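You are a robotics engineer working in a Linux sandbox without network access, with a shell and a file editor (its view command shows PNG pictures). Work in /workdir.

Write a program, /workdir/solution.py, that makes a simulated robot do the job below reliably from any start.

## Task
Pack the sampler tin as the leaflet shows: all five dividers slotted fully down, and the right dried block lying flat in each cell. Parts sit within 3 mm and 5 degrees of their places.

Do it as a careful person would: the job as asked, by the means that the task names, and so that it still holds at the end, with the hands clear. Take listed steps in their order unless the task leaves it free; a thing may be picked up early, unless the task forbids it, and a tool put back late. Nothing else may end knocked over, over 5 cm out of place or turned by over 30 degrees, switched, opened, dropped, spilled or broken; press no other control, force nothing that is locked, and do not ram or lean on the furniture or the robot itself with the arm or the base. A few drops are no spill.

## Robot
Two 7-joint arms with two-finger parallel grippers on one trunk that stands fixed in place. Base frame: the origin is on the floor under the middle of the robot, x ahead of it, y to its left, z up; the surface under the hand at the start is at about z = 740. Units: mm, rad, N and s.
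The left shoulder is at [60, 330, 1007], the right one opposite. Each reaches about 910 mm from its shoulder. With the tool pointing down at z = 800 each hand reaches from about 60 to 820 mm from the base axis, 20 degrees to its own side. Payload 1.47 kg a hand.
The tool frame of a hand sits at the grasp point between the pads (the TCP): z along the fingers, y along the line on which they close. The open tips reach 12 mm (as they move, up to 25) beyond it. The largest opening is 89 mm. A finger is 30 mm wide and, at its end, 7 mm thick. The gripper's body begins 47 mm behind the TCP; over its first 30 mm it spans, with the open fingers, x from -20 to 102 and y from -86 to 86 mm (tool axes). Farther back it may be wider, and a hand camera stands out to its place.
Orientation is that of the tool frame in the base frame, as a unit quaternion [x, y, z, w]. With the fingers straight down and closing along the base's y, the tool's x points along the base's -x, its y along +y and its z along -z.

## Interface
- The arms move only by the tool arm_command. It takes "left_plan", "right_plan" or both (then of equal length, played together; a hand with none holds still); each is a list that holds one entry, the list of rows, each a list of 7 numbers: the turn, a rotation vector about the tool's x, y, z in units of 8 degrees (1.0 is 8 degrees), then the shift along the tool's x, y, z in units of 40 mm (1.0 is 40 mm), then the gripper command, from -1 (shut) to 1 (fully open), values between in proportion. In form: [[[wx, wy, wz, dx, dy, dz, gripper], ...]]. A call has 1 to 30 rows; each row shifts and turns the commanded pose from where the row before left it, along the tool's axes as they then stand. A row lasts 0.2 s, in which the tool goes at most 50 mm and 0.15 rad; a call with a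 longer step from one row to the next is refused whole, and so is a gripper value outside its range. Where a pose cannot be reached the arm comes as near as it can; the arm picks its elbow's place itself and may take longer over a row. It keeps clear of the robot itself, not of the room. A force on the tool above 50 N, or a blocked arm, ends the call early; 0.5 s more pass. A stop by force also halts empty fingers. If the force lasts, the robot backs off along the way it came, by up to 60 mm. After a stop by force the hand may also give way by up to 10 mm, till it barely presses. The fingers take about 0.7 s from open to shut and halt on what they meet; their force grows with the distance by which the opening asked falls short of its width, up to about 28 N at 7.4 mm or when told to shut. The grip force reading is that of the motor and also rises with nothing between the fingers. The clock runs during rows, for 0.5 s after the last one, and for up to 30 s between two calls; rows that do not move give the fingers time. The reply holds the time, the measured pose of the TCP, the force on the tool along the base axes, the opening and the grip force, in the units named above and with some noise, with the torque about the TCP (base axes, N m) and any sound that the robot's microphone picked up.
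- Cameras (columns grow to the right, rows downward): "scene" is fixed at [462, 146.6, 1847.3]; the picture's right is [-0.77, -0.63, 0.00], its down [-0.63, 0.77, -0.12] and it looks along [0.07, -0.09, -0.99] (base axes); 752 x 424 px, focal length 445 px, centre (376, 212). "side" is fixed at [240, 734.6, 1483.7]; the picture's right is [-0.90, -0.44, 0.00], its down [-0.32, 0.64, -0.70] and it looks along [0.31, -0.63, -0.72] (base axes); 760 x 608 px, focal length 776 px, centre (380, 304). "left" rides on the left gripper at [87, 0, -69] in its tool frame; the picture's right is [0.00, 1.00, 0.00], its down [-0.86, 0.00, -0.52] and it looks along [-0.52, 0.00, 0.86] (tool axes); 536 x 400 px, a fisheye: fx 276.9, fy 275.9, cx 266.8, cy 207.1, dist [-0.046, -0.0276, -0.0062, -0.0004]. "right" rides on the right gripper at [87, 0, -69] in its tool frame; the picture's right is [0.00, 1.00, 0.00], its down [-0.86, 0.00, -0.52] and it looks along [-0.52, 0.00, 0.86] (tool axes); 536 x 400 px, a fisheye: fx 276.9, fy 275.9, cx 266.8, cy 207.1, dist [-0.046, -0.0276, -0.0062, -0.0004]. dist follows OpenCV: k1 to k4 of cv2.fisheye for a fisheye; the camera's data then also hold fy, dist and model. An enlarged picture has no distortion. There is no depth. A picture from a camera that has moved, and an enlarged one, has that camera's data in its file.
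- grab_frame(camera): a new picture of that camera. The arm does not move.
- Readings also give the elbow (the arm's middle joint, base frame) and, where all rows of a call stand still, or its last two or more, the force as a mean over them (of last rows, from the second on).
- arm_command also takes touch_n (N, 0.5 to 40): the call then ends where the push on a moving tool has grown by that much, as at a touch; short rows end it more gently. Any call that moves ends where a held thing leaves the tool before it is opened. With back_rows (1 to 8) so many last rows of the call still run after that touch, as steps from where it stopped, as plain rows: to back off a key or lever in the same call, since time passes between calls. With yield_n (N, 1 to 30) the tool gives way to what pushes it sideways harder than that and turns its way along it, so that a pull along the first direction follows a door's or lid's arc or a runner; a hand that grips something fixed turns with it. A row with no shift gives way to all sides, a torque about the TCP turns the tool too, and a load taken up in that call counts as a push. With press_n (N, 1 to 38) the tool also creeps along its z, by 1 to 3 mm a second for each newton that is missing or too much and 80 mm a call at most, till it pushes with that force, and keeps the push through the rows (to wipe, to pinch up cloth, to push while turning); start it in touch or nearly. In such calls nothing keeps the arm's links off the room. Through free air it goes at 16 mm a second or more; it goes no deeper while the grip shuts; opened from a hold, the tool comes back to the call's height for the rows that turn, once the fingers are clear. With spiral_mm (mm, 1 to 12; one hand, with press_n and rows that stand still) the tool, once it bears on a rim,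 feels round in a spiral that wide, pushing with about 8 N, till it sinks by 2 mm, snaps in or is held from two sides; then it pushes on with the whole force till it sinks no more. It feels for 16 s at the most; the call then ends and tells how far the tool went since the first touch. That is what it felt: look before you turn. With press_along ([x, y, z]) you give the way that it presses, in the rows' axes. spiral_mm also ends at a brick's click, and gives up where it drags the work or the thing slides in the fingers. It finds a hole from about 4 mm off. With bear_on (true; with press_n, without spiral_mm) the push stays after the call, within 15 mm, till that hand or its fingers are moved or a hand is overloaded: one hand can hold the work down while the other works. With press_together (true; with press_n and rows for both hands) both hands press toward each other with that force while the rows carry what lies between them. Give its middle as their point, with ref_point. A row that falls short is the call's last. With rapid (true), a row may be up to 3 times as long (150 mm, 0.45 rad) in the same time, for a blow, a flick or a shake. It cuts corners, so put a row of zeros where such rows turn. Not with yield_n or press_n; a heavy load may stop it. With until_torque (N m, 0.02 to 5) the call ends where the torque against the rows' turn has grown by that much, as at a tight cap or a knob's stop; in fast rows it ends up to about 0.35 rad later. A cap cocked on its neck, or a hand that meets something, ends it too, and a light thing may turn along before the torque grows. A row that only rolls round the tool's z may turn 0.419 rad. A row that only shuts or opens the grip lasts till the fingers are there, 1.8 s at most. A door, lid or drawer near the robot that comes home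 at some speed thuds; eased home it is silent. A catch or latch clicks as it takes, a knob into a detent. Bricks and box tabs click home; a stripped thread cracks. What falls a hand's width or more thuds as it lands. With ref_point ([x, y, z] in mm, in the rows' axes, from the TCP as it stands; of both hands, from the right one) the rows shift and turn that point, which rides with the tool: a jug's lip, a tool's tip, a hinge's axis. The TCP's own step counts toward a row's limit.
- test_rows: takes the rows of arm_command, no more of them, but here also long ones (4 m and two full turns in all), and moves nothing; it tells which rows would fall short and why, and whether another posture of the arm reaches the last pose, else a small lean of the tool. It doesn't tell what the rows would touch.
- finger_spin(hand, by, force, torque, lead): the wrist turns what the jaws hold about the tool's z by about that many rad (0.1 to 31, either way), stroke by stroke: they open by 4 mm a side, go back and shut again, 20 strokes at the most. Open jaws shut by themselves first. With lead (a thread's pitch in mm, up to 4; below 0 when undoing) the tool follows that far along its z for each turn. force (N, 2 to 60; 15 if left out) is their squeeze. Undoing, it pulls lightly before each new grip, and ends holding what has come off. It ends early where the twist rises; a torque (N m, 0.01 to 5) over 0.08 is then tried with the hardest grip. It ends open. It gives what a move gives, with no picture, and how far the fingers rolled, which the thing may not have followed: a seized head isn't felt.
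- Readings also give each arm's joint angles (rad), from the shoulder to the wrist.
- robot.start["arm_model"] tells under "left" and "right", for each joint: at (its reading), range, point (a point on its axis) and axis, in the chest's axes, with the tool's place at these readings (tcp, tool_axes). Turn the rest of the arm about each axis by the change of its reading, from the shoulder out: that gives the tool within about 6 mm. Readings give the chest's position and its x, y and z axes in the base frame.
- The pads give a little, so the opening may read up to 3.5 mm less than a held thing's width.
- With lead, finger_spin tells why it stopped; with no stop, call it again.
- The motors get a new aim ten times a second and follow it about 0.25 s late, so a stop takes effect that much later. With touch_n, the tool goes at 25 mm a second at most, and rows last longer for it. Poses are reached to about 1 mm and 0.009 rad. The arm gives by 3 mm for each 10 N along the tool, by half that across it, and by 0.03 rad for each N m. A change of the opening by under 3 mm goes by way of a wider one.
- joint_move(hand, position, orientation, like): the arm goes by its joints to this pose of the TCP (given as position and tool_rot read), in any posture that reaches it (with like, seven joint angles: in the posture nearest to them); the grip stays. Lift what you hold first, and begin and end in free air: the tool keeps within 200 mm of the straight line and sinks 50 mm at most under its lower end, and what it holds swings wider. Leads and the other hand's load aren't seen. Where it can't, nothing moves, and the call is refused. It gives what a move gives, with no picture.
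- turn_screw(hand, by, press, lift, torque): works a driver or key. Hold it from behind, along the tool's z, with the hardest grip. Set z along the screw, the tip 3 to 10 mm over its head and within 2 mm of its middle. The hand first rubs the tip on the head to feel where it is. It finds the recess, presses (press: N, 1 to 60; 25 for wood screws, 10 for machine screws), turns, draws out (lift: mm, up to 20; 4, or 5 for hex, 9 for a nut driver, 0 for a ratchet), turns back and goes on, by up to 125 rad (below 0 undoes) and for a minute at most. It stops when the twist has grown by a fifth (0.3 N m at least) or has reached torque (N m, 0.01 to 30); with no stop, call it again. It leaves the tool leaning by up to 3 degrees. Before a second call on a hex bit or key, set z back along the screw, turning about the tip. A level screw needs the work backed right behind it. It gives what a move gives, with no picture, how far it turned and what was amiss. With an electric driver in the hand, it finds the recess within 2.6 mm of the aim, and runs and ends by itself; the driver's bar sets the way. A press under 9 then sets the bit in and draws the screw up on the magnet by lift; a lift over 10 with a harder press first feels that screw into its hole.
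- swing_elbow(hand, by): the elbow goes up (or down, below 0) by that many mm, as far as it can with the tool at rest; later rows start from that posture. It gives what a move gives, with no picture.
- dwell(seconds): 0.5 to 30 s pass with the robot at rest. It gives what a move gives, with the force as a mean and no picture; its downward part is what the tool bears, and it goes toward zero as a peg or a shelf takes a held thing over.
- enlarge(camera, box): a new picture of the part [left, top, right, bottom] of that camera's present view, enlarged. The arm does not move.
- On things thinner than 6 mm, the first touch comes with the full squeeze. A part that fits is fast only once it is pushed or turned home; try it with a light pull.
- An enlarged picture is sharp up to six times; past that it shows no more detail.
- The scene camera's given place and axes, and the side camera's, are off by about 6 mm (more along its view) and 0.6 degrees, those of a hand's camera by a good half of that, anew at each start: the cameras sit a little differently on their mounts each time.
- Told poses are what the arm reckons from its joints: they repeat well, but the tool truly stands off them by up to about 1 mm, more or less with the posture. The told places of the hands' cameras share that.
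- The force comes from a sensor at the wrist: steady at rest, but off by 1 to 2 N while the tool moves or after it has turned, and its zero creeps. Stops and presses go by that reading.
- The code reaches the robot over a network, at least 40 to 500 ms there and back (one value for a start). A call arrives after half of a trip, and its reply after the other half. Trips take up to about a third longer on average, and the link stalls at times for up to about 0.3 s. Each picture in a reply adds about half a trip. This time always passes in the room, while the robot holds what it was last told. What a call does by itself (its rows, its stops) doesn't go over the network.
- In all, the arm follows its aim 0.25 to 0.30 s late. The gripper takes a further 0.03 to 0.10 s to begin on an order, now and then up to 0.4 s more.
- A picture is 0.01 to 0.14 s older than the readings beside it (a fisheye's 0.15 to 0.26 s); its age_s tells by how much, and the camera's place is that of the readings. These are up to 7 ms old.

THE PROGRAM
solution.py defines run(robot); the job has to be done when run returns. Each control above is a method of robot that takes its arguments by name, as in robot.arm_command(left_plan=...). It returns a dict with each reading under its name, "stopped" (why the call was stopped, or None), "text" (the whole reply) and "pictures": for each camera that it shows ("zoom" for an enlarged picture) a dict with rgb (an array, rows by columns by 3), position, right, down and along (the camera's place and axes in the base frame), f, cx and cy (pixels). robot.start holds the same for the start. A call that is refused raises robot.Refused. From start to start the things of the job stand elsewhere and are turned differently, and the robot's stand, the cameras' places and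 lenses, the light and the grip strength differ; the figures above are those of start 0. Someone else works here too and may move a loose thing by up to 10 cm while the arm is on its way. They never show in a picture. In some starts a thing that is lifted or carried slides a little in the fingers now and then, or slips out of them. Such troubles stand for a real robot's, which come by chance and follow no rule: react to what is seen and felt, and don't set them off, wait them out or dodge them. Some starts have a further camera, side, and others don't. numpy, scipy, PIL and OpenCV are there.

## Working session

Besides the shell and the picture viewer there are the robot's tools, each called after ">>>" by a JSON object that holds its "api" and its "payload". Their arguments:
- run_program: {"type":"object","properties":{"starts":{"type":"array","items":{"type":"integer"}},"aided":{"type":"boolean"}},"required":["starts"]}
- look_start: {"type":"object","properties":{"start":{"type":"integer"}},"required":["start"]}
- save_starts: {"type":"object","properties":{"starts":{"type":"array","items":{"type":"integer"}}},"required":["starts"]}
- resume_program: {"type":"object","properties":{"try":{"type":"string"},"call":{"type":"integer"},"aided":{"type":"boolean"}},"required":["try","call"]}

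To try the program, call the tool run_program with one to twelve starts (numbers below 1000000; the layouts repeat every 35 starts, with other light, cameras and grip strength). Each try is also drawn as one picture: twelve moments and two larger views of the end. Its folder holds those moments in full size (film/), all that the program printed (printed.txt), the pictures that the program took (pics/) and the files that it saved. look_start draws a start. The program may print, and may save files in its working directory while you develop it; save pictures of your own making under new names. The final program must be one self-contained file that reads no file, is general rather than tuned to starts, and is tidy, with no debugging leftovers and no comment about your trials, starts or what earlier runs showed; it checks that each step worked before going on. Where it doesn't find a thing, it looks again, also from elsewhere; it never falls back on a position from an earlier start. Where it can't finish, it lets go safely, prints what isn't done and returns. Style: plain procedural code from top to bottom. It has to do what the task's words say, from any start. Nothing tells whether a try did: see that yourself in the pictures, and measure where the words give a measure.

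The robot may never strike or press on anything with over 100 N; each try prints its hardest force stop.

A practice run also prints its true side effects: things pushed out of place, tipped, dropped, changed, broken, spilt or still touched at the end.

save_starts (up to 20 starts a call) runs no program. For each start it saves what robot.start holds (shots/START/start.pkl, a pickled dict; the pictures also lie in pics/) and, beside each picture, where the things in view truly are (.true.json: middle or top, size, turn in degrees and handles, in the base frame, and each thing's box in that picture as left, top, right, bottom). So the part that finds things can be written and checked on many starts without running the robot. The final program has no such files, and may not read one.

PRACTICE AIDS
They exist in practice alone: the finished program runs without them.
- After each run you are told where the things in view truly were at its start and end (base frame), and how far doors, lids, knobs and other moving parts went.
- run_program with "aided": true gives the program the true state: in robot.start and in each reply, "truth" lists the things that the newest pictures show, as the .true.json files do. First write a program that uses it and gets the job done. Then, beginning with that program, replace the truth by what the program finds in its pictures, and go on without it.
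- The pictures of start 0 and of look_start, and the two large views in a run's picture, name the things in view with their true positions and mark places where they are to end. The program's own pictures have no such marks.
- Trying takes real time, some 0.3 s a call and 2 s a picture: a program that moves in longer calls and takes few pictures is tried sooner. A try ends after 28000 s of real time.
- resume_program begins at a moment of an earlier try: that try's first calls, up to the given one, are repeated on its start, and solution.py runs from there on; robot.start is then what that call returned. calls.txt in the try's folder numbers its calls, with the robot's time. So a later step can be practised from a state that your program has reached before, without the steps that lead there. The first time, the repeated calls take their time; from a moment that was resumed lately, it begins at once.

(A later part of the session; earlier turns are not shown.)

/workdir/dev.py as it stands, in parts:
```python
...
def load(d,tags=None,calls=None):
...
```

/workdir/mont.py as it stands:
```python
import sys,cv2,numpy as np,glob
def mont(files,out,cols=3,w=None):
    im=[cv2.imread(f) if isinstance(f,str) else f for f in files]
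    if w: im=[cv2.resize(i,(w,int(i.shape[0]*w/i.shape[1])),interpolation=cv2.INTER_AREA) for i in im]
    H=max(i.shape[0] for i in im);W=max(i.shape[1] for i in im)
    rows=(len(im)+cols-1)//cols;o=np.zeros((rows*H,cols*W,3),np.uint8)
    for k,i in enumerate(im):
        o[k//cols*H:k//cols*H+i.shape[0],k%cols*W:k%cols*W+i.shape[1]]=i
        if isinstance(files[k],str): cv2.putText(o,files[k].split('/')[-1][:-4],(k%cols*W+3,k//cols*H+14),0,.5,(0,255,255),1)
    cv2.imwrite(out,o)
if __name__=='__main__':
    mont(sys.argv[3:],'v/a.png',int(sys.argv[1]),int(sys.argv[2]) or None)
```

```bash
cd /workdir && cat src/d_handle.py src/e_main.py src/z_dev.py build.sh
```

```text
# ---------------------------------------------------------------- choosing grips

def grip_at(frame, height, lean, width):
    """The tool pose whose fingertips, this far apart, are at a height above the origin of frame."""
    return frame @ pointing_down([0, 0, height], 0, lean) @ shift(z=-tip_length(width))


def block_grips():
    """Grips on a block from all sides: by the 10 mm that stand out of a cell or, to turn it over, by its middle."""
    grips = []
    for rotation, lean in itertools.product(Rotation.create_group("O").as_rotvec(degrees=True), range(-45, 46, 5)):
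        frame = twist([0, 0, 0, *rotation])
        _, width, height = SIZE["beef"] @ abs(frame[:3, :3])
        for cost, level in ((0, height / 2 - 10 + 8 * abs(np.sin(np.radians(lean)))), (2, 2)):
            grips.append(((lean / 15) ** 2 + cost, grip_at(frame, level, lean, width)))
    return grips


def face_grips(offsets=range(-50, 51, 25)):
    """Grips on the two faces of a divider, from its top."""
    return [((lean / 12) ** 2 + (offset / 35) ** 2,
             grip_at(turn("z", yaw) @ shift(offset), 14 * abs(np.sin(np.radians(lean))), lean, 3))
            for yaw, offset, lean in itertools.product((0, 180), offsets, range(-20, 21, 5))]


def edge_grips(offsets):
    """Grips on the two long edges of a divider that lies flat."""
    return [(0, grip_at(turn("x", roll) @ turn("z", yaw) @ shift(offset), -1, 0, 22))
            for roll, yaw, offset in itertools.product((90, -90), (0, 180), offsets)]


def width_in(kind, grip):
    return round(SIZE[kind] @ abs(grip[:3, 1]))


def with_play(T, rolls):
    """A standing divider has a little play in its groove or slot, which helps at the end of the arm's reach."""
    return [((roll / 2.5) ** 2, T @ shift(z=-8) @ turn("x", roll) @ shift(z=8)) for roll in rolls]


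def goals_in_tin(kind, place):
    """The poses, with their costs, at which a part may be let go. Beside others, a block glides down the last bit."""
    T = S["tin"] @ place
    if kind in DIVIDERS:
        return [goal for yaw in (0, 180) for goal in with_play(T @ turn("z", yaw), range(-4, 5, 2))]
    return [(height / 8, raised(T, height) @ turn("z", yaw)) for yaw in range(0, 360, 90) for height in (2, 5, 12, 14, 16)]


def obstacles():
    parts = S["loose"] + [(kind, S["tin"] @ place) for kind, place in S["packed"]]
    return [(pose, SIZE[kind]) for kind, pose in parts] + tin_walls(S["tin"]) + S["leaflet"]


def goals_on_table(kind):
    """Poses on the free table between the arms, where either hand can take a part up again; flat if possible."""
    flat = [(0, turn("x", roll + 90 * (kind in DIVIDERS))) for roll in (0, 180)]
    on_edge = [(20, turn(axis, roll)) for axis in "xy" for roll in (90, -90) if kind in BLOCKS]
    goals, boxes, body = [], obstacles(), grid(*[np.linspace(-0.5, 0.5, count) for count in (9, 2, 2)]) * SIZE[kind]
    for (cost, lying), yaw in itertools.product(flat + on_edge, range(0, 360, 45)):
        poses = [shift(x, y, TABLE + 1 + SIZE[kind] @ abs(lying[2, :3]) / 2) @ turn("z", yaw) @ lying
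                 for x in (430, 390, 350) for y in (0, -70, 70)]
        goals.append((cost, max(poses, key=lambda T: min([70] + [beyond(*box, apply(T, body)).min() for box in boxes]))))
    return goals


@functools.lru_cache
def gripper_points(opening):
    """Points all over the gripper, its camera and the box on its other side."""
    boxes = gripper_boxes(opening) + [(shift(95, 0, -95), (50, 70, 80)), (shift(-70, 0, -185), (60, 60, 70))]
    return np.vstack([apply(pose, grid(*[np.linspace(-0.5, 0.5, count) for count in (7, 3, 4)]) * size).reshape(-1, 3)
                      for pose, size in boxes])


def easiest(hand, poses, grip, opening, boxes, spent=0, limit=np.inf):
    """Out of a part's (cost, pose) pairs, the one at which this grip comes easiest, with all costs added up."""
    best = (limit, None)
    for cost, pose in sorted(poses, key=first):
        T = pose @ grip
        if spent + cost >= best[0] or T[2, 2] > -0.48:
            continue
        cost += spent + strain(hand, T) + strain(hand, aloft(T)) / 4
        if cost < best[0]:
            points = apply(T, gripper_points(opening))
            room = min([points[:, 2].min() - TABLE + 2] + [beyond(*box, points).min() for box in boxes])
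            cost += (1 / (1 + room) if room > 0.3 else 30 - 10 * room) + 4 * misses_near(T, 10)
            best = min(best, (cost, pose), key=first)
    return best


def plan_carry(kind, starts, grips, goals, hands=tuple(SIDE)):
    """The easiest way to take a part from one of its starts to one of its goals in a single grip."""
    best, boxes = {"cost": np.inf}, obstacles()
    for (cost, grip), hand in itertools.product(sorted(grips, key=first), hands):
        width = width_in(kind, grip)
        cost, start = easiest(hand, starts, grip, width + 18, boxes, cost + 0.3 * parked(hand), best["cost"])
        cost, goal = easiest(hand, goals, grip, width + 6, boxes, cost, best["cost"])
        if cost < best["cost"]:
            best = {"cost": cost, "hand": hand, "grip": grip, "start": start, "goal": goal, "width": width}
    return best


# ---------------------------------------------------------------- handling the parts

def holding(hand):
    return gap(hand) > 1.2 and S["reading"][hand + "_finger_force"] > 0.8


def backed(T, length):
    """The pose from which the fingers slide onto a part: as nearly above T as their pads allow."""
    return shift(*length * unit([0, 0, 1] - T[2, 1] * T[:3, 1])) @ T


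def close_on(kind, plan):
    """Shut the fingers on a part, lightly on a block, which would crumble."""
    hand = plan["hand"]
    for opening in plan["width"] + 6, plan["width"] - 2.5 if kind in BLOCKS else 0:
        go(hand, opening=opening)
    settle()
    if not holding(hand) or abs(gap(hand) - plan["width"]) > 4:
        raise Trouble(f"the {kind} was not gripped")
    off = untwist(inv(tool(hand)) @ plan["start"] @ plan["grip"]) * [1, 0, 1, 0, 1, 0]
    S["held"][hand] = kind, twist(off) @ inv(plan["grip"])


def pick_up(kind, pose, plan):
    hand, T = plan["hand"], plan["start"] @ plan["grip"]
    near, flat = backed(T, 26), plan["width"] == 22
    park(OTHER[hand])
    go_exactly(hand, aloft(near), near, opening=plan["width"] + 18)
    share, seen = fit_part([look(hand)], kind, pose, [2, 2, 2, 1, 1, 1], (5, 3))
    if share < 0.35 or distance(seen, pose) > 4:
        raise Trouble(f"the {kind} has moved")
    touched = move(hand, backed(T, -2 * flat), step=2 if flat else 5, touch_n=5)
    if touched and tool(hand)[2, 3] > T[2, 3] + 4:
        S["misses"].append(T)
        raise Trouble(f"the fingers met something beside the {kind}")
    if touched:
        go(hand, raised(S["aim"][hand], 1))
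    close_on(kind, plan)
    S["source"] = S["aim"][hand]
    go(hand, raised(T, 20), step=8)
    go(hand, aloft(T), step=20)
    if not holding(hand):
        raise Trouble(f"the {kind} slipped out")


def let_go(hand):
    """Open just enough and draw the fingers away."""
    S["held"].pop(hand, None)
    move(hand, opening=gap(hand) + (6.5 if gap(hand) > 15 else 12))
    settle()
    move(hand, backed(S["aim"][hand], 20), step=8)
    move(hand, aloft(S["aim"][hand]))


def set_down(hand, T):
    go(hand, aloft(S["aim"][hand]), aloft(T), raised(T, 25))
    move(hand, raised(T, -1), step=3, touch_n=5)
    let_go(hand)


def put_in(hand, place):
    """Lower the held part into its place in the tin, looking at the tin last thing before."""
    kind, load = S["held"][hand]
    for _ in range(5):
        cost, goal = easiest(hand, goals_in_tin(kind, place), inv(load), 48 if kind in BLOCKS else 9, obstacles())
        if cost > 100:
            break
        goal = inv(S["tin"]) @ goal @ inv(load)
        go(hand, aloft(S["aim"][hand]), aloft(S["tin"] @ goal))
        if not track_tin(hand, [look(hand)]):
            continue
        T = S["tin"] @ goal
        go_exactly(hand, raised(T, 30 if kind in DIVIDERS else 36), step=20)
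        if not holding(hand):
            raise Trouble(f"the {kind} slipped out")
        if kind in BLOCKS:
            move(hand, T, step=5, touch_n=4)
        elif move(hand, raised(T, -3), step=3, touch_n=8) and tool(hand)[2, 3] > T[2, 3] + 2 and holding(hand):
            move(hand, *[S["aim"][hand]] * 5, press_n=10, spiral_mm=3)
            S["aim"][hand] = tool(hand)
        if tool(hand)[2, 3] < T[2, 3] + 7:
            return let_go(hand)
    raise Trouble(f"the {kind} does not go in")


def nudge(point, force, motion):
    """Rest the shut fingertips on a part at this point, and draw it along by a motion."""
    poses = [(strain(hand, T) + strain(hand, aloft(T)) + (lean / 10) ** 2 + parked(hand), hand, T)
             for hand in SIDE for lean in range(0, 31, 5)
             for T in [pointing_down(point, heading(point - shoulder(hand)), lean) @ shift(13 * (lean > 0), 0, -tip_length(0))]]
    _, hand, T = min(poses, key=first)
    park(OTHER[hand])
    go_exactly(hand, aloft(T), raised(T, 10), opening=0)
    move(hand, raised(T, -12), step=0.8, touch_n=force)
    move(hand, motion @ S["aim"][hand], step=0.8, touch_n=8)
    go(hand, aloft(S["aim"][hand]), step=20)


def stand_up(kind, pose, place):
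    """One hand takes a fallen divider by its edges and offers it to the other, which takes it by its faces."""
    ways = []
    for giver, yaw, roll in itertools.product(SIDE, (0, 180), (-45, 45)):
        offer = shift(450, 0, TRAVEL + 20) @ turn("z", yaw) @ turn("x", roll)
        if offer[1, 2] * SIDE[giver] < 0:
            give = plan_carry(kind, [(0, pose)], edge_grips((-42, 42)), [(0, offer)], [giver])
            take = plan_carry(kind, [(0, offer)], face_grips([0]), goals_in_tin(kind, place), [OTHER[giver]])
            ways.append((give["cost"] + take["cost"], give, take))
    cost, give, take = min(ways, key=first)
    if cost > 30:
        return relay(kind, pose, edge_grips(range(-60, 61, 20)))
    pick_up(kind, pose, give)
    offered, taken = give["goal"] @ inv(S["held"][give["hand"]][1]), take["start"] @ take["grip"]
    go_exactly(give["hand"], offered)
    go_exactly(take["hand"], taken @ shift(z=-100), taken @ shift(z=-30), opening=30)
    go(take["hand"], taken, step=5, touch_n=6)
    close_on(kind, take)
    del S["held"][give["hand"]]
    go(give["hand"], opening=40)
    go(give["hand"], offered @ shift(z=-100), step=15)
    park(give["hand"])
    put_in(take["hand"], place)
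    return S["tin"] @ place


def relay(kind, pose, grips):
    """Lay a part flat on the free table, for a better grip or for the other hand."""
    plan = plan_carry(kind, [(0, pose)], grips, goals_on_table(kind))
    if plan["cost"] > 120:
        S["misses"].append(levelled(pose))
        raise Trouble(f"the {kind} cannot be gripped")
    pick_up(kind, pose, plan)
    set_down(plan["hand"], plan["goal"] @ plan["grip"])
    return plan["goal"]


def carry(kind, pose, place):
    """Bring a part into its place, or a step nearer to it. Returns where it should now be."""
    if kind in BLOCKS:
        pose = levelled(pose) if tilt_of(pose) < 4 else pose
        plan = plan_carry(kind, [(0, pose)], [grip for grip in block_grips() if grip[0] < 2], goals_in_tin(kind, place))
        if plan["cost"] > 25:
            return relay(kind, pose, block_grips())
    elif tilt_of(pose) > 30:
        return stand_up(kind, pose, place)
    else:
        pose = levelled(pose) if tilt_of(pose) < 1.5 else pose
        plan = plan_carry(kind, with_play(pose, range(-9, 10, 3)), face_grips(), goals_in_tin(kind, place))
        if plan["cost"] > 120:
            raise Trouble(f"the {kind} cannot be gripped")
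    pick_up(kind, pose, plan)
    put_in(plan["hand"], place)
    return S["tin"] @ place


# ---------------------------------------------------------------- the job

def steps():
    """The parts in the leaflet's order, each with its place in the frame of the tin."""
    dividers = [("long divider", shift(0, y, 2)) for y in (25, -25)] + [
        ("short divider", shift(x, 0, 2) @ turn("z", 90)) for x in (0, 50, -50)]
    return dividers + [(kind, shift(50.2 * (column - 1.5), 50.3 * (1 - row), 7))
                       for kind in BLOCKS for row in range(3) for column in range(4) if PATTERN[row][column] == kind]


def misfit(kind, pose, place):
    """The shift and the turn by which a part is off its place."""
    turns = itertools.product((0, 180), range(0, 360, 90)) if kind in BLOCKS else ((0, 0), (0, 180))
    return min((untwist(inv(S["tin"] @ place) @ pose @ turn("x", flip) @ turn("z", yaw)) for flip, yaw in turns),
               key=lambda error: norm(error[3:]))


def seated(kind, error, ease=1.0):
    """Whether a part that is off by this error is down in its place; ease widens the limits."""
    if kind in BLOCKS:
        return norm(error[:2]) < 2.1 * ease and abs(error[5]) < 3.5 * ease and abs(error[2]) < 3 and norm(error[3:5]) < 7
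    high_end = error[2] + SIZE[kind][0] / 2 * abs(np.radians(error[4]))
    return norm(error[:2]) < 2.8 and norm(error[[3, 5]]) < 3 and high_end < 1.6 * ease ** 2


def correct(kind, pose, place):
    """Press a divider down at its higher end, or draw a block to the middle of its cell."""
    error, goal = misfit(kind, pose, place), S["tin"] @ place
    if kind in BLOCKS:
        nudge(pose[:3, 3] + [0, 0, 16], 2.5, goal @ inv(goal @ twist(error * [1, 1, 0, 0, 0, 1])))
    else:
        end = -np.sign(error[4]) * 0.2 * SIZE[kind][0] * (abs(error[4]) > 1)
        nudge(apply(goal @ twist(error), [end, 0, 11]), 12, np.eye(4))
    return goal


def clear_hands():
    """Put back whatever is held, and bring both arms to rest."""
    for hand in SIDE:
        try:
            if hand in S["held"] and holding(hand):
                set_down(hand, S["source"])
        except Trouble as trouble:
            print(f"could not put a part back: {trouble}")
        if not parked(hand):
            let_go(hand)
            park(hand)


def pack(kind, place, guess=None):
    """Get one part of a kind into a place, and see that it sits there."""
    failures = corrections = 0
    for _ in range(18):
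        try:
            if failures and guess is None:
                survey(45 * ((failures - 1) % 3))
            pose = inspect(kind, choose(kind) if guess is None else guess)
            error = misfit(kind, pose, place)
            if seated(kind, error, 1 + 0.1 * corrections):
                S["packed"].append((kind, place))
                return
            if seated(kind, error, 3) and corrections < 4:
                guess, corrections = correct(kind, pose, place), corrections + 1
            else:
                guess, corrections = carry(kind, pose, place), 0
        except Trouble as trouble:
            print(f"trying again: {trouble}")
            guess, failures = None, failures + 1
            clear_hands()
    raise Trouble(f"a {kind} could not be packed")


def run(robot):
    S.update(robot=robot, reading=robot.start, settled=None, mount={}, wood={}, held={},
             tin=np.eye(4), leaflet=[], loose=[], packed=[], misses=[])
    S.update(aim={hand: tool(hand) for hand in SIDE}, opening={hand: WIDE for hand in SIDE})
    try:
        for hand in SIDE:
            park(hand)
            calibrate(hand)
        S["leaflet"] = find_leaflet()
        survey()
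        for kind, place in steps():
            pack(kind, place)
    except Trouble as trouble:
        print(f"not finished: {trouble}")
    clear_hands()


class _Rec:
    def __init__(s, robot): s.robot = robot; s.start = robot.start; s.Refused = robot.Refused; s.log = []; s.tag = ''; s.truth = []
    def __getattr__(s, n):
        def f(**k):
            r = getattr(s.robot, n)(**k)
            e = dict(r)
            e['pictures'] = {c: {**p, 'rgb': cv2.imencode('.png', p['rgb'])[1]} for c, p in r.get('pictures', {}).items()}
            if e['pictures']: e['state'] = dict(tin=S['tin'], packed=list(S['packed']), held=dict(S['held']), leaflet=S['leaflet'], loose=list(S['loose']))
            s.log.append((n, k, e, s.tag))
            if 'truth' in r: s.truth = r['truth']
            if r.get('stopped'): print('      !', len(s.log), s.tag, r['stopped'][:60], *[(r[h + '_position'][2], r[h + '_contact_force'][2]) for h in SIDE if h + '_plan' in k])
            for key in r:
                if 'out of reach' in key: print('   !!', len(s.log), s.tag, key[:25], r[key])
            return r
        return f


def _true(kind, T):
    ts = [t for t in S['robot'].truth or [] if kind in t['name']]
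    if not ts: return ''
    t = min(ts, key=lambda t: norm(t['centre'] - T[:3, 3])); m = 90 if kind in BLOCKS else 180
    return 'ERR %s %.1f tilt %.1f/%d' % (T[:3, 3] - t['centre'], (heading(T[:3, 0]) - t['yaw'] + m / 2) % m - m / 2, tilt_of(T), t['tilt'])


def _wrap(name, before=None, after=None, tag=True):
    f = globals().get(name)
    if f is None: return
    def g(*a, **k):
        R = S['robot']; old = R.tag
        if tag: R.tag = name
        if before: print('%4d %4d' % (len(R.log), S['reading']['t']), name, *before(*a))
        try: r = f(*a, **k)
        finally: R.tag = old
        if after: print('%4d %4d' % (len(R.log), S['reading']['t']), name, *after(r, *a))
        return r
    globals()[name] = g


_wrap('calibrate'); _wrap('inspect'); _wrap('put_in'); _wrap('measure_tin'); _wrap('set_down'); _wrap('let_go'); _wrap('review')
_wrap('fit_mount', None, lambda r, v: (round(r[0], 2), untwist(r[1])), False)
_wrap('find_leaflet', None, lambda r: [(b[0][:3, 3], round(tilt_of(b[0]))) for b in r])
_wrap('survey', None, lambda r, *a: [sum(n == k for n, _ in S['loose']) for k in SIZE])
_wrap('fit_tin', None, lambda r, v, T, *a: (S['robot'].tag, round(r[0], 2), untwist(inv(T) @ r[1])[[0, 1, 5]], _true('tin', r[1])), False)
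for _n in ('fit_block', 'fit_divider'): _wrap(_n, None, lambda r, v, k, *a: (k, round(r[0], 2), r[1][:3, 3], _true(k, r[1])), False)
_wrap('pick_up', lambda k, P, p: (k, p['hand'], 'cost', round(p['cost'], 1), 'lean', round(tilt_of(p['grip'])), 'off', round(apply(p['grip'], [0, 0, 24])[0]), 'tilt', round(tilt_of(p['start'] @ p['grip']))))
_wrap('close_on', None, lambda r, k, p: (gap(p['hand']), S['reading'][p['hand'] + '_finger_force']), False)
_wrap('relay', lambda *a: ()); _wrap('stand_up', lambda *a: ()); _wrap('nudge', lambda *a: ()); _wrap('tamp', lambda *a: ())
_seated = seated
def seated(kind, e, *a):
    r = _seated(kind, e, *a)
    if norm(e[:2]) < 40 and a != (3,): print('          SEATED' if r else '          UNSEATED', kind, e)
    return r


_run = run
def run(robot):
    import contextlib, pickle, traceback
    robot = _Rec(robot); S['robot'] = robot; np.set_printoptions(precision=1, suppress=True, linewidth=200)
    with open('log.txt', 'w', buffering=1) as f, contextlib.redirect_stdout(f):
        try: _run(robot)
        except Exception: print(traceback.format_exc()); raise
        finally: pickle.dump(robot.log, open('log.pkl', 'wb'))
#!/bin/bash
# build.sh [dev [extra.py]]
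cd /workdir; cat src/[a-y]_*.py > solution.py
if [ -n "$1" ]; then cat $2 src/z_dev.py < /dev/null >> solution.py; fi
python -m py_compile solution.py && wc -l solution.py
```

```bash
cd /workdir && cat src/b_fit.py dev.py ed.py
```

```text
# ---------------------------------------------------------------- reading pictures

def chroma(view):
    level = np.log(cv2.GaussianBlur(view["rgb"].astype("f4"), (0, 0), 0.7 if "dist" in view else 1.3) + 6)
    return level[..., :2] - level[..., 1:]


def stain(view, kind):
    """An image that is 1 where the picture has the colour of this kind of part."""
    if "colours" not in view:
        tint = chroma(view) - S["wood"][view["camera"]]
        burnt = view["rgb"][..., 0] > 247
        tint[burnt, 0] = np.maximum(tint[burnt, 0], 0.25 * tint[burnt, 1] - 0.13)
        distances = []
        for a, b in np.array(list(COLOURS.values()), "f4"):
            along = np.clip((tint - a) @ (b - a) / norm(b - a) ** 2, 0, 1)
            distances.append(norm(tint - a - along[..., None] * (b - a), axis=-1))
        view["colours"] = np.argmin(distances, axis=0)
    return (view["colours"] == list(COLOURS).index(kind)).astype("f4")


def sample(view, image, points):
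    """The values of an image where a grid of points appears in it; zero outside."""
    return cv2.remap(image, (project(view, points) - 0.5).astype("f4"), None, cv2.INTER_LINEAR)


def plane_points(T, radius, pitch):
    steps = np.arange(-round(radius / pitch), round(radius / pitch) + 1) * pitch
    return apply(T, grid(steps, steps, [0]))


def blend(pictures, points):
    """The (view, image) pairs laid onto a grid of points; views from straight above count most."""
    total, weights = 0, 1e-3
    for view, image in pictures:
        weight = sample(view, view["clear"], points) * unit(view["pose"][:3, 3] - points)[..., 2] ** 6
        total, weights = total + weight * sample(view, image, points), weights + weight
    return (total / weights).astype("f4")


def best_match(image, T, pitch, angles, rate):
    """The rating and the pose of the place and turn that rate likes best in an image of the plane of T."""
    middle, found = (len(image) - 1) / 2, []
    for angle in angles:
        turned = cv2.warpAffine(image, cv2.getRotationMatrix2D((middle, middle), -float(angle), 1), image.shape)
        _, rating, _, (y, x) = cv2.minMaxLoc(rate(turned))
        found.append((rating, T @ turn("z", angle) @ shift((x - middle) * pitch, (y - middle) * pitch)))
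    return max(found, key=first)


def feature_points(pictures):
    """The points in space where matching features of the (view, mask) pairs meet."""
    seen, points = [], [np.zeros((0, 3))]
    for view, mask in pictures:
        grey = cv2.cvtColor(view["rgb"], cv2.COLOR_RGB2GRAY)
        keys, marks = cv2.SIFT_create(contrastThreshold=0.015).detectAndCompute(grey, np.uint8(mask * view["clear"]))
        if keys:
            seen.append((view["pose"][:3, 3], rays(view, np.array([key.pt for key in keys]) + 0.25), marks))
    for (a, rays_a, marks_a), (b, rays_b, marks_b) in itertools.combinations(seen, 2):
        pairs = cv2.BFMatcher(crossCheck=True).match(marks_a, marks_b)
        u, v = rays_a[[pair.queryIdx for pair in pairs]], rays_b[[pair.trainIdx for pair in pairs]]
        normal = np.cross(u, v)
        depth = np.sum(np.cross(b - a, v) * normal, axis=1) / (np.sum(normal ** 2, axis=1) + 1e-9)
        points.append((a + u * depth[:, None])[abs(unit(normal) @ (b - a)) < 0.008 * depth])
    return np.vstack(points)


def main_plane(points, tolerance):
    """The pose, z up and y level, of the plane on which most of the points lie."""
    if len(points) < 12:
        raise Trouble("too little of it was seen")
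    a, b, c = points[np.random.default_rng(0).integers(len(points), size=(3, 500))]
    normals = unit(np.cross(b - a, c - a))
    near = (abs(points @ normals.T - np.sum(normals * a, axis=1)) < tolerance) & normals.any(axis=1)
    points = points[near[:, near.sum(0).argmax()]]
    normal = np.linalg.eigh(np.cov(points.T))[1][:, 0]
    normal *= np.sign(normal[2])
    return shift(*points.mean(0)) @ turn("z", heading(normal)) @ turn("y", angle_between(normal, [0, 0, 1]))


def box_outline(size, eye):
    """The edges that bound a box as seen from eye: their two ends and their outward direction."""
    half, axes, edges = np.array(size) / 2, np.eye(3), []
    for along, a, b in itertools.product(range(3), (-1, 1), (-1, 1)):
        i, j = (along + 1) % 3, (along + 2) % 3
        if (a * eye[i] > half[i]) != (b * eye[j] > half[j]):
            out = a * axes[i] + b * axes[j]
            edges.append([(out - axes[along]) * half, (out + axes[along]) * half, out])
    return edges


def trace(view, image, T, edges, reach, order=1, blur=0.7, spacing=2.0, screens=()):
    """Look across edges, given in the frame T, for a fall (order 1) or a ridge (order 2) of the image.

    Gives a row for each visible point of the edges: its place, the direction across the edge, and how far off
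    and how strong the fall or ridge is. Screens are boxes that may stand in the way.
    """
    eye, points, across = view["pose"][:3, 3], [], []
    for a, b, out in edges:
        a, b = apply(T, [a, b])
        count, normal = max(4, round(norm(b - a) / spacing)), unit(np.cross(b - a, a - eye))
        points += list(a + (np.arange(count)[:, None] + 0.5) / count * (b - a))
        across += [normal * np.sign(normal @ T[:3, :3] @ out)] * count
    points, across, pitch = np.array(points), np.array(across), blur / 3
    steps = np.arange(-round(reach / pitch) - 9, round(reach / pitch) + 10) * pitch
    lines = points[:, None] + across[:, None] * steps[:, None]
    strength = -ndimage.gaussian_filter1d(sample(view, image, lines), 3, order=order) * 2.5 * 3 ** order
    clear = ndimage.minimum_filter1d(sample(view, view["clear"], lines), 13) > 0
    peaks = clear & (strength == ndimage.maximum_filter1d(strength, 3)) & (abs(steps) <= reach)
    i, k = np.arange(len(points)), np.argmax(np.maximum(strength, 0) * peaks * (2 - (steps / reach) ** 2), axis=1)
    before, best, after = strength[i, k - 1], strength[i, k], strength[i, k + 1]
    offset = steps[k] + pitch * (after - before) / np.maximum(4 * best - 2 * before - 2 * after, 1e-6)
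    visible = clear[:, len(steps) // 2]
    for pose, size in screens:
        visible &= ~crosses(pose, size, eye, points - eye)
    return np.c_[points, across, offset * (k > 0), best * (k > 0)][visible]


def fit_pose(traced, T, spread, reaches, tolerance=1.4):
    """Move a pose, by about spread, till the edges that traced(pose, reach) finds agree with it.

    Returns the share of the visible outline that was found within the tolerance, and the pose.
    """
    start, share = T, 0.0
    for reach in reaches:
        found = np.vstack(traced(T, reach))
        across, offset, strength = found[:, 3:6] @ T[:3, :3], found[:, 6], np.minimum(found[:, 7], 1)
        slope = np.c_[across, np.radians(np.cross(apply(inv(T), found[:, :3]), across))]
        stiffness, change = np.diag(1 / np.square(spread)), np.zeros(6)
        for width in np.geomspace(reach, max(reach / 6, tolerance / 3), 8):
            weight = (strength / tolerance) ** 2 / (1 + ((offset - slope @ change) / width) ** 2)
            change = np.linalg.solve((slope.T * weight) @ slope + stiffness,
                                     (slope.T * weight) @ offset - stiffness @ untwist(inv(start) @ T))
        T = T @ twist(change)
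        share = np.sum((strength > 0.5) & (abs(offset - slope @ change) < tolerance)) / max(len(found), 25)
    return share, T


# ---------------------------------------------------------------- the shapes of the things

def fit_mount(view):
    """How a hand's camera sits off its told place, from the outline of the open fingers."""
    finger = np.array([[[11, 44.35, 11.05], [-10, 44.35, 11.05], [0, -1, 1]],
                       [[-14.1, 44.15, 6], [-14.1, 44.15, -22], [-1, -1, 0]],
                       [[14.3, 47, 11.8], [14.3, 50.3, 11.8], [1, 0, 1]],
                       [[15.1, 51.9, 11], [15.1, 51.9, -2], [1, 1, 0]],
                       [[7.9, 58.25, -1], [7.9, 58.3, -20], [1, 1, 0]]])
    edges, darkness = np.r_[finger, finger * [1, -1, 1]], view["rgb"].max(-1) / np.float32(-40)
    whole, to_tool = {**view, "clear": np.ones_like(view["clear"])}, inv(seat(view["camera"]))
    share, seen = fit_pose(lambda T, reach: [trace(whole, darkness, T @ to_tool, edges, reach, 1, 0.4, 0.7)],
                           view["pose"], [3, 3, 3, 0.25, 0.25, 0.25], (12, 8, 5, 3, 2, 1, 1), 0.7)
    return share, inv(seen) @ view["pose"]


def trace_part(view, kind, T, reach, screens=()):
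    """A part's outline: a little inside the tips of a block's grains; of a standing divider, only the top."""
    edges = box_outline(SIZE[kind] - (kind in BLOCKS) * np.array([1.7, 1.7, 3]), apply(inv(T), view["pose"][:3, 3]))
    if kind in DIVIDERS and tilt_of(T) < 25:
        edges = [edge for edge in edges if edge[2][2] * T[2, 2] > 0]
    return trace(view, stain(view, kind), T, edges, reach, screens=screens)


def trace_surface(points, kind, T, reach):
    """Points on a block's faces as rows like those of trace."""
    local = apply(inv(T), points)
    out = abs(local) - SIZE[kind] / 2 + ROUGHNESS[kind]
    across = (np.eye(3)[out.argmax(1)] * np.sign(local)) @ T[:3, :3].T
    return np.c_[points, across, out.max(1), np.full(len(points), 0.7)][abs(out.max(1)) < 2 * reach]


def fit_part(views, kind, T, spread, reaches, screens=(), points=None):
    def traced(pose, reach):
        surface = [] if points is None else [trace_surface(points, kind, pose, reach)]
        return [trace_part(view, kind, pose, reach, screens) for view in views] + surface
    return fit_pose(traced, T, spread, reaches, 2.4 if kind in BLOCKS else 1.2)


def trace_tin(view, T, reach):
    """The bright line of the tin's rim, and the outlines of the dividers in it."""
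    rim = np.array([[[100.8, -70, 12.6], [100.8, 70, 12.6], [1, 0, 0]], [[-95, 76, 12.6], [95, 76, 12.6], [0, 1, 0]]])
    blocks = [(T @ place, SIZE[kind] + 3) for kind, place in S["packed"] if kind in BLOCKS]
    shine = view["rgb"][..., 2] / np.float32(30)
    return [trace(view, shine, T, np.r_[rim, rim * [-1, -1, 1]], reach, order=2, screens=blocks)] + [
        trace_part(view, kind, T @ place, reach, blocks + tin_walls(T)) for kind, place in S["packed"] if kind in DIVIDERS]


def tin_walls(T):
    return [(T @ shift(101.5 * side), np.array([3, 156, 26])) for side in (1, -1)] + [
        (T @ shift(0, 76.5 * side), np.array([206, 3, 26])) for side in (1, -1)]


def rate_tin(image):
    """How much of the rim's bright line surrounds each pixel, at one pixel a millimetre."""
    rating = 0
    for axis, half, length in ((0, 101, 141), (1, 76, 191)):
        smooth = ndimage.uniform_filter1d(image, 15, 1 - axis)
        ridge = smooth - np.maximum(np.roll(smooth, 2, axis), np.roll(smooth, -2, axis))
        line = ndimage.uniform_filter1d(cv2.dilate(np.clip(ridge / 6, 0, 1), None), length, 1 - axis)
        rating = rating + np.roll(line, half, axis) + np.roll(line, -half, axis)
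    return rating / 4


def search_tin(views, middle, radius):
    plane = shift(middle[0], middle[1], TABLE + 30.6)
    image = blend([(view, view["rgb"][..., 2]) for view in views], plane_points(plane, radius, 1))
    return best_match(image, plane, 1, np.arange(0, 180, 1.5), rate_tin)[1] @ shift(z=-12.6)


def fit_tin(views, T, reaches=(5, 3, 1.5)):
    return fit_pose(lambda pose, reach: [rows for view in views for rows in trace_tin(view, pose, reach)],
                    T, [6, 6, 0.5, 0.2, 0.2, 4], reaches)


def search_parts(views, kind, middle, radius):
    """The rough poses of the parts of a kind around middle that are not packed yet."""
    block, (length, width, _) = kind in BLOCKS, SIZE[kind]
    plane = shift(middle[0], middle[1], TABLE + (31 if block else 20))
    spots = plane_points(plane, radius, 2)
    image = blend([(view, stain(view, kind)) for view in views], spots)
    image *= inside(shift(590, 40, TABLE), (600, 1220, 200), spots) & ~np.any([inside(*box, spots) for box in S["leaflet"]], axis=0)
    image = image if block else cv2.dilate(image, None)
    taken, found = [S["tin"] @ place for name, place in S["packed"] if name == kind], []
    while len(found) < 6:
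        for pose in taken + found[-1:]:
            image *= ~inside(pose, (length + 4, width + (4 if block else 24), 99), spots)
        rating, pose = best_match(image, plane, 2, range(0, 90, 9) if block else np.arange(0, 180, 1.5),
                                  lambda turned: cv2.blur(turned, (int(width / 2), int(length / 2))))
        if rating < 0.5:
            break
        found.append(pose)
    return found


def fit_block(views, kind, near, screens):
    """A block's pose from close views: the plane of its upper face, then that face's outline, then all of it."""
    points = feature_points([(view, stain(view, kind)) for view in views])
    plane = main_plane(points[inside(shift(*near[:3, 3]), (50, 50, 110), points)], 2.5)
    spots = plane_points(plane, 45, 1)
    face = np.min([sample(view, stain(view, kind), spots) for view in views], axis=0)
    found = []
    for width, depth, roll, turns in ((41, 16, 0, 90), (31, 21, 90, 180)):
        for angle in range(0, turns, 30):
            top = best_match(face, plane, 1, range(angle, angle + 30, 3), lambda image: cv2.blur(image, (width, 41)))[1]
            guess = top @ shift(z=ROUGHNESS[kind] - depth) @ turn("x", roll)
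            pose = fit_part(views, kind, guess, [6, 6, 3, 6, 6, 12], (8, 5, 3, 3), screens, points)[1]
            found.append(fit_part(views, kind, pose, [0.01] * 6, (4,), screens))
    return max(found, key=first)


def fit_divider(views, kind, near, screens):
    """A divider's pose from close views: lying, with its notches on the proper side, or else standing."""
    guesses = [raised(near, TABLE + height - near[2, 3]) @ turn("x", roll) for height in (3, 18, 33) for roll in (55, 90, 125)]
    share, pose = max((fit_part(views, kind, guess, [15, 15, 15, 20, 10, 5], (14, 9, 5, 3, 2), screens)
                       for guess in guesses), key=lambda fit: fit[0] * (tilt_of(fit[1]) > 30))
    if share < 0.7 or tilt_of(pose) < 30:
        return fit_part(views, kind, near, [8, 8, 8, 0.01, 5, 3], (10, 6, 3, 2), screens)
    notches = np.array(NOTCHES[kind])[:, None] + grid([-1, 0, 1], [0], range(-3, 4)).reshape(-1, 3)
    return share, min(pose, pose @ turn("x", 180),
                      key=lambda T: sum(sample(view, stain(view, kind), apply(T, notches)).sum() for view in views))
"offline helpers: from dev import *  (execs src/[a-y]_*.py)"
import glob,pickle,sys,time
for _f in sorted(glob.glob('/workdir/src/[a-y]_*.py')): exec(compile(open(_f).read(),_f,'exec'))
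from mont import mont
np.set_printoptions(precision=2,suppress=True,linewidth=200)
S.update(wood={},packed=[],leaflet=[],loose=[],misses=[],held={},mount={},seat={},lens={})
def load(d,tags=None,calls=None):
    "list of views with .tag .tool .gap .truth .call; mounts from the finger pictures"
    L=pickle.load(open(d+'/log.pkl','rb'));V=[];S['mount']={}
    for i,(n,k,r,tag) in enumerate(L):
        if 'left_position' in r: S['reading']=r
        for c,p in r['pictures'].items():
            cam=k.get('camera',c);mk=lambda:as_view(cam,{**p,'rgb':cv2.imdecode(p['rgb'],1)})
            if tag in('fingers','calibrate') and cam not in S['mount']: v=mk();S['mount'][cam]=fit_mount(v)[1];S['wood'][cam]=np.median(chroma(v)[200:330,190:340],(0,1))
            if tags is not None and tag not in tags or calls is not None and i+1 not in calls: continue
            v=mk();v.update(tag=tag,truth=r.get('truth'),call=i+1,camera=cam)
            if cam in SIDE: v.update(tool=tool(cam),gap=gap(cam))
            V.append(v)
    return V
def bgr(v): return v['rgb'][...,::-1].copy()
def tpose(t): return shift(*t['centre'])@turn('z',t['yaw'])
def drawbox(im,v,T,size,col=(0,0,255)):
    C=corners(size)
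    for a,b in itertools.combinations(C,2):
        if (a!=b).sum()==1: cv2.polylines(im,[np.int32((project(v,apply(T,np.linspace(a,b,12)))-.5)*16)],False,col,1,cv2.LINE_AA,4)
    return im
"tiny editing helpers"
import glob,re
def _find(text):
    fs=[f for f in sorted(glob.glob('/workdir/src/*.py')) if text in open(f).read()]
    assert fs,'not found: '+text[:70]
    return fs[0]
def rep(a,b):
    f=_find(a);s=open(f).read();assert s.count(a)==1,'twice: '+a[:70];open(f,'w').write(s.replace(a,b))
def fn(name,new):
    f=_find('\ndef %s('%name);s=open(f).read();a=s.index('\ndef %s('%name)+1
    m=re.search(r'\n\n\n',s[a:]);b=a+m.start() if m else len(s)-1
    open(f,'w').write(s[:a]+new.strip('\n')+s[b:] if new else s[:a-3]+s[b:])
```

```bash
cd /workdir && sed -n 1,75p runs/011_start48/log.txt | cut -c1-190; ls runs/011_start48; cat t2.py; cat t1.py; cat mont.py
```

```text
   4    6 fit_mount 1.0 [-3.2  0.7  0.2  0.  -0.   0.1]
   8   12 fit_mount 1.0 [-0.4  0.6  4.6  0.  -0.  -0. ]
  22   29 find_leaflet
  51   61 fit_tin measure_tin 1.0 [ 0.7  0.9 -0.1] ERR [ 0.1 -0.3  0.1] -0.1 tilt 0.0/0
  51   61 survey 2 3 4 2 4 2
  57   75 fit_divider long divider 0.91 [541.2 425.7 756.9] ERR [ 0.2 -0.3 -1.1] 0.3 tilt 0.1/0
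  57   75 pick_up long divider left cost 0.1 lean 0 off 0 tilt 0
  64   85 close_on 2.7 25.0
  69   94 fit_tin put_in 1.0 [-0.1 -0.1  0.2] ERR [ 0.2 -0.5 -0.2] 0.1 tilt 0.0/0
  84  113 fit_tin inspect 0.98 [ 0.2 -0.2 -0.1] ERR [ 0.4 -0.2 -0.1] 0.1 tilt 0.2/0
  84  113 fit_divider long divider 0.92 [591.3 164.3 759.3] ERR [-0.7 -0.7 -0.7] 0.1 tilt 0.2/0
          SEATED long divider [-0.4  0.1 -0.5  0.2 -0.2  0.1]
  90  120 fit_divider long divider 0.91 [586.4 426.8 757.4] ERR [ 0.4 -0.2 -0.6] 0.3 tilt 0.1/0
  90  120 pick_up long divider left cost 0.1 lean 0 off 0 tilt 0
  99  133 close_on 2.7 25.5
      ! 101 pick_up stopped in row 2 (left hand): the held thing left the tool;  (800.9, -1.2)
trying again: stopped in row 2 (left hand): the held thing left the tool; the commanded pose is now the measured one
 135  173 fit_tin measure_tin 0.99 [-0.5  0.1 -0. ] ERR [ 0.3 -0.7  0.3] 0.1 tilt 0.2/0
 135  173 survey 1 3 4 2 4 2
 141  187 fit_divider long divider 0.93 [586.2 426.4 757.1] ERR [ 0.2 -0.6 -0.9] 0.2 tilt 0.1/0
 141  187 pick_up long divider left cost 0.1 lean 0 off 0 tilt 0
 148  197 close_on 2.7 25.5
 153  206 fit_tin put_in 0.97 [ 0.4 -0.3  0.2] ERR [ 0.6 -0.3  0.3] 0.3 tilt 0.1/0
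      ! 156 put_in stopped in row 8 (left hand): the force on the tool changed  (802.4, 0.4)
 167  241 fit_tin inspect 0.98 [ 0.7 -2.4 -1.1] ERR [-0.  -0.6  0.3] 0.2 tilt 0.1/0
 167  241 fit_divider long divider 0.7 [646.4 163.8 769.2] ERR [ 2.4 -2.2  9.2] 0.2 tilt 38.3/0
          UNSEATED long divider [-1.2 -2.4  8.9 38.3  0.2 -0. ]
 167  241 stand_up
 167  241 relay
 167  241 pick_up long divider right cost 31.8 lean 90 off 40 tilt 52
      ! 179 pick_up stopped in row 7 (right hand): the force on the tool changed (797.5, 3.0)
trying again: the fingers met something beside the long divider
 213  303 fit_tin measure_tin 0.51 [0.2 0.1 1.5] ERR [11.9 -0.4  0.4] -0.3 tilt 0.0/0
 213  303 fit_tin measure_tin 0.99 [0.1 0.4 0.8] ERR [ 0.6 -0.5  0.2] -0.2 tilt 0.0/0
 213  303 survey 1 3 4 2 4 2
 219  317 fit_tin inspect 0.98 [ 0.1 -0.5  0.1] ERR [ 1.1 -0.4 -0.1] -0.1 tilt 0.1/0
 219  317 fit_divider long divider 0.7 [635.4 166.4 768.8] ERR [ 2.4 -0.6  8.8] -0.1 tilt 38.0/0
          UNSEATED long divider [   0.4   -2.2    9.  -142.     0.     0.2]
 219  317 stand_up
 219  317 relay
 219  317 pick_up long divider right cost 33.0 lean 90 off 60 tilt 52
      ! 222 pick_up stopped in row 2 (right hand): the arm was blocked (forearm  (983.4, 0.8)
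trying again: stopped in row 2 (right hand): the arm was blocked (forearm on something outside); the commanded pose is now the measured one
 250  360 fit_tin measure_tin 1.0 [-0.2  0.3 -0.1] ERR [ 0.8 -0.7  0.2] -0.2 tilt 0.1/0
 250  360 survey 1 3 4 2 4 2
 256  372 fit_tin inspect 0.98 [ 0.2 -0.1  0.1] ERR [ 0.9 -0.4  0.1] -0.1 tilt 0.2/0
 256  372 fit_divider long divider 0.71 [635.1 166.8 769.2] ERR [ 2.1 -0.2  9.2] -0.1 tilt 37.4/0
          UNSEATED long divider [   0.8   -2.2    9.2 -142.7   -0.    -0. ]
 256  372 stand_up
 256  372 relay
 256  372 pick_up long divider right cost 32.8 lean 90 off 60 tilt 53
      ! 266 pick_up stopped in row 6 (right hand): the force on the tool changed (798.2, 3.5)
trying again: the fingers met something beside the long divider
 300  430 fit_tin measure_tin 0.51 [0.4 1.5 2.3] ERR [11.4 -0.1  0.5] 0.2 tilt 0.1/0
 300  430 fit_tin measure_tin 0.99 [1.3 1.  0.2] ERR [-0.1 -0.8  0.4] 0.2 tilt 0.1/0
 300  430 survey 1 3 4 2 4 2
 306  445 fit_tin inspect 0.98 [-0.   0.1  0.1] ERR [-0.1 -0.8  0. ] 0.3 tilt 0.1/0
 306  445 fit_divider long divider 0.92 [619.6 166.5 759.6] ERR [-0.4 -1.5 -0.4] 0.3 tilt 0.1/0
          SEATED long divider [-0.2  0.2 -0.4 -0.  -0.2 -0.1]
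 312  453 fit_divider short divider 0.96 [631.2 428.1 755.6] ERR [ 0.2  0.1 -2.4] 0.2 tilt 0.1/0
 312  453 pick_up short divider left cost 0.2 lean 0 off 0 tilt 0
 321  465 close_on 2.7 25.6
 326  472 fit_tin put_in 0.98 [ 0.3 -0.2 -0. ] ERR [ 0.  -0.5  0.2] 0.3 tilt 0.0/0
      ! 329 put_in stopped in row 8 (left hand): the force on the tool changed  (801.4, -0.3)
 340  507 fit_tin inspect 0.97 [-0.2 -2.3 -1.1] ERR [ 0.3 -0.6 -0.1] 0.2 tilt 0.2/0
 340  507 fit_divider short divider 0.99 [598.  164.2 759.4] ERR [ 0.  -0.8 -0.6] 0.3 tilt 0.3/0
          SEATED short divider [-0.6  1.2 -0.5 -0.2 -0.3  0.1]
 346  514 fit_divider short divider 0.97 [676.4 428.2 755.9] ERR [ 0.4 -0.8 -2.1] 0.3 tilt 0.1/0
 346  514 pick_up short divider left cost 0.2 lean 0 off 0 tilt 0
 357  529 close_on 2.7 25.3
 362  536 fit_tin put_in 0.9 [ 0.6 -0.8 -0.1] ERR [ 1.1 -0.   0.5] 0.1 tilt 0.1/0
      ! 367 put_in stopped in row 8 (left hand): the force on the tool changed  (801.0, -0.2)
      ! 368 put_in stopped in row 5 (left hand): it sank and bears again, or is (781.4, 1.1)
 378  557 fit_tin inspect 0.94 [ 0.3  0.2 -0. ] ERR [-0.1 -0.7  0.3] 0.1 tilt 0.2/0
 378  557 fit_divider short divider 0.99 [596.2 215.5 759.9] ERR [ 0.2 -0.5 -0.1] -0.5 tilt 0.4/0
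calls.txt
film
film.png
log.pkl
log.txt
pics
printed.txt
solution.py
from dev import *
L=pickle.load(open(sys.argv[1]+'/log.pkl','rb'))
h=sys.argv[2];last=None
for i,(n,k,r,t) in enumerate(L):
    if 'left_position' not in r: continue
    S['reading']=r;T=tool(h);e=np.array(r[h+'_elbow'])-shoulder(h);w=unit(T[:3,3]-247*T[:3,2]-shoulder(h))
    side=e@unit(np.cross([0,0,1],w))
    if last is None or abs(side-last)>45 or n=='joint_move' or 738<i<744: print(i+1,n[:5],t,T[:3,3].round(),round(heading(T[:3,0])),round(tilt_of(T)),'elbow',np.round(r[h+'_elbow']),round(side),np.round(r[h+'_joint angles'],1));last=side
from dev import *
# seated-block refits against truth
R={}
for d in sys.argv[1:]:
  L=pickle.load(open(d+'/log.pkl','rb'));V=load(d,('inspect',));Z=[i for i,v in enumerate(V) if 'dist' not in v]
  for j in range(0,len(Z),3):
    close=[V[i] for i in Z[j:j+3]];wide=[V[i-1] for i in Z[j:j+3]];S.update(L[close[0]['call']-1][2]['state'])
    if len(S['packed'])>16: continue
    kind,place=steps()[len(S['packed'])]
    if kind=='pea': continue
    tr=[t for t in wide[0]['truth'] if kind in t['name'] and norm(t['centre']-(S['tin']@place)[:3,3])<6 and t['tilt']<2]
    if not tr: continue
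    tin=tpose([t for t in wide[0]['truth'] if 'tin' in t['name']][0]);c=np.array(tr[0]['centre'])
    T1=fit_tin(wide,S['tin'])[1];T2=fit_tin(wide+close,S['tin'])[1]
    sc=tin_walls(T1)+[(T1@p,SIZE[n]) for n,p in S['packed']]
    A=fit_block(close,kind,T1@place,sc)[1];B=fit_part(close,kind,T1@place,[3,3,.3,.1,.1,3],(5,3,3),sc)[1]
    out=unit((c-shoulder(close[0]['camera']))*[1,1,0]);F=np.c_[out,np.cross([0,0,1],out)]
    for n,e in dict(free=A[:3,3]-c,tight=B[:3,3]-c,tin=(T1-tin)[:3,3],tin2=(T2-tin)[:3,3],relfree=A[:3,3]-c-(T1-tin)[:3,3],reltight=B[:3,3]-c-(T1-tin)[:3,3],diff=(A-B)[:3,3]).items(): R.setdefault(n,[]).append(e@F)
for n,e in R.items(): print(n,len(e),np.mean(e,0),np.std(e,0),abs(np.array(e)).max(0))
import sys,cv2,numpy as np,glob
def mont(files,out,cols=3,w=None):
    im=[cv2.imread(f) if isinstance(f,str) else f for f in files]
    if w: im=[cv2.resize(i,(w,int(i.shape[0]*w/i.shape[1])),interpolation=cv2.INTER_AREA) for i in im]
    H=max(i.shape[0] for i in im);W=max(i.shape[1] for i in im)
    rows=(len(im)+cols-1)//cols;o=np.zeros((rows*H,cols*W,3),np.uint8)
    for k,i in enumerate(im):
        o[k//cols*H:k//cols*H+i.shape[0],k%cols*W:k%cols*W+i.shape[1]]=i
        if isinstance(files[k],str): cv2.putText(o,files[k].split('/')[-1][:-4],(k%cols*W+3,k//cols*H+14),0,.5,(0,255,255),1)
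    cv2.imwrite(out,o)
if __name__=='__main__':
    mont(sys.argv[3:],'v/a.png',int(sys.argv[1]),int(sys.argv[2]) or None)
```

```bash
cd /workdir && python - <<'E'
import pickle
L=pickle.load(open('runs/011_start48/log.pkl','rb'))
for n,k,r,tag in L[::-1]:
    if r.get('truth'):
        for t in r['truth']: print(t)
        break
E
```

```text
{'name': 'sampler tin', 'centre': [598.0, 166.0, 758.0], 'size': [206.0, 156.0, 26.0], 'yaw': -88.0, 'tilt': 0, 'foot_top_z': [745.0, 771.0]}
{'name': 'long divider', 'centre': [573.0, 165.0, 760.0], 'size': [199.0, 3.0, 22.0], 'yaw': 92.0, 'tilt': 0, 'foot_top_z': [749.0, 771.0]}
{'name': 'long divider', 'centre': [623.0, 167.0, 760.0], 'size': [199.0, 3.0, 22.0], 'yaw': 92.0, 'tilt': 0, 'foot_top_z': [749.0, 771.0]}
{'name': 'short divider', 'centre': [598.0, 166.0, 760.0], 'size': [149.0, 3.0, 22.0], 'yaw': -178.0, 'tilt': 0, 'foot_top_z': [749.0, 771.0]}
{'name': 'short divider', 'centre': [596.0, 216.0, 760.0], 'size': [149.0, 3.0, 22.0], 'yaw': -177.0, 'tilt': 0, 'foot_top_z': [749.0, 771.0]}
{'name': 'short divider', 'centre': [600.0, 116.0, 760.0], 'size': [149.0, 3.0, 22.0], 'yaw': -178.0, 'tilt': 0, 'foot_top_z': [749.0, 771.0]}
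{'name': 'dried beef block', 'centre': [545.0, 240.0, 765.0], 'size': [42.0, 42.0, 32.0], 'yaw': -88.0, 'tilt': 0, 'foot_top_z': [749.0, 781.0]}
{'name': 'dried beef block', 'centre': [599.0, 140.0, 765.0], 'size': [42.0, 42.0, 32.0], 'yaw': -88.0, 'tilt': 0, 'foot_top_z': [749.0, 781.0]}
{'name': 'dried beef block', 'centre': [598.0, 192.0, 765.0], 'size': [42.0, 42.0, 32.0], 'yaw': -88.0, 'tilt': 0, 'foot_top_z': [749.0, 781.0]}
{'name': 'dried beef block', 'centre': [652.0, 93.0, 765.0], 'size': [42.0, 42.0, 32.0], 'yaw': 3.0, 'tilt': 0, 'foot_top_z': [749.0, 781.0]}
{'name': 'dried strawberry block', 'centre': [551.0, 89.0, 765.0], 'size': [42.0, 42.0, 32.0], 'yaw': -177.0, 'tilt': 0, 'foot_top_z': [749.0, 781.0]}
{'name': 'dried strawberry block', 'centre': [644.0, 243.0, 765.0], 'size': [42.0, 42.0, 32.0], 'yaw': -88.0, 'tilt': 0, 'foot_top_z': [749.0, 781.0]}
{'name': 'dried corn block', 'centre': [548.0, 140.0, 765.0], 'size': [42.0, 42.0, 32.0], 'yaw': 2.0, 'tilt': 0, 'foot_top_z': [749.0, 781.0]}
{'name': 'dried corn block', 'centre': [600.0, 89.0, 765.0], 'size': [42.0, 42.0, 32.0], 'yaw': 4.0, 'tilt': 0, 'foot_top_z': [749.0, 781.0]}
{'name': 'dried corn block', 'centre': [596.0, 242.0, 765.0], 'size': [42.0, 42.0, 32.0], 'yaw': -176.0, 'tilt': 0, 'foot_top_z': [749.0, 781.0]}
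{'name': 'dried corn block', 'centre': [647.0, 193.0, 765.0], 'size': [42.0, 42.0, 32.0], 'yaw': -178.0, 'tilt': 0, 'foot_top_z': [749.0, 781.0]}
```

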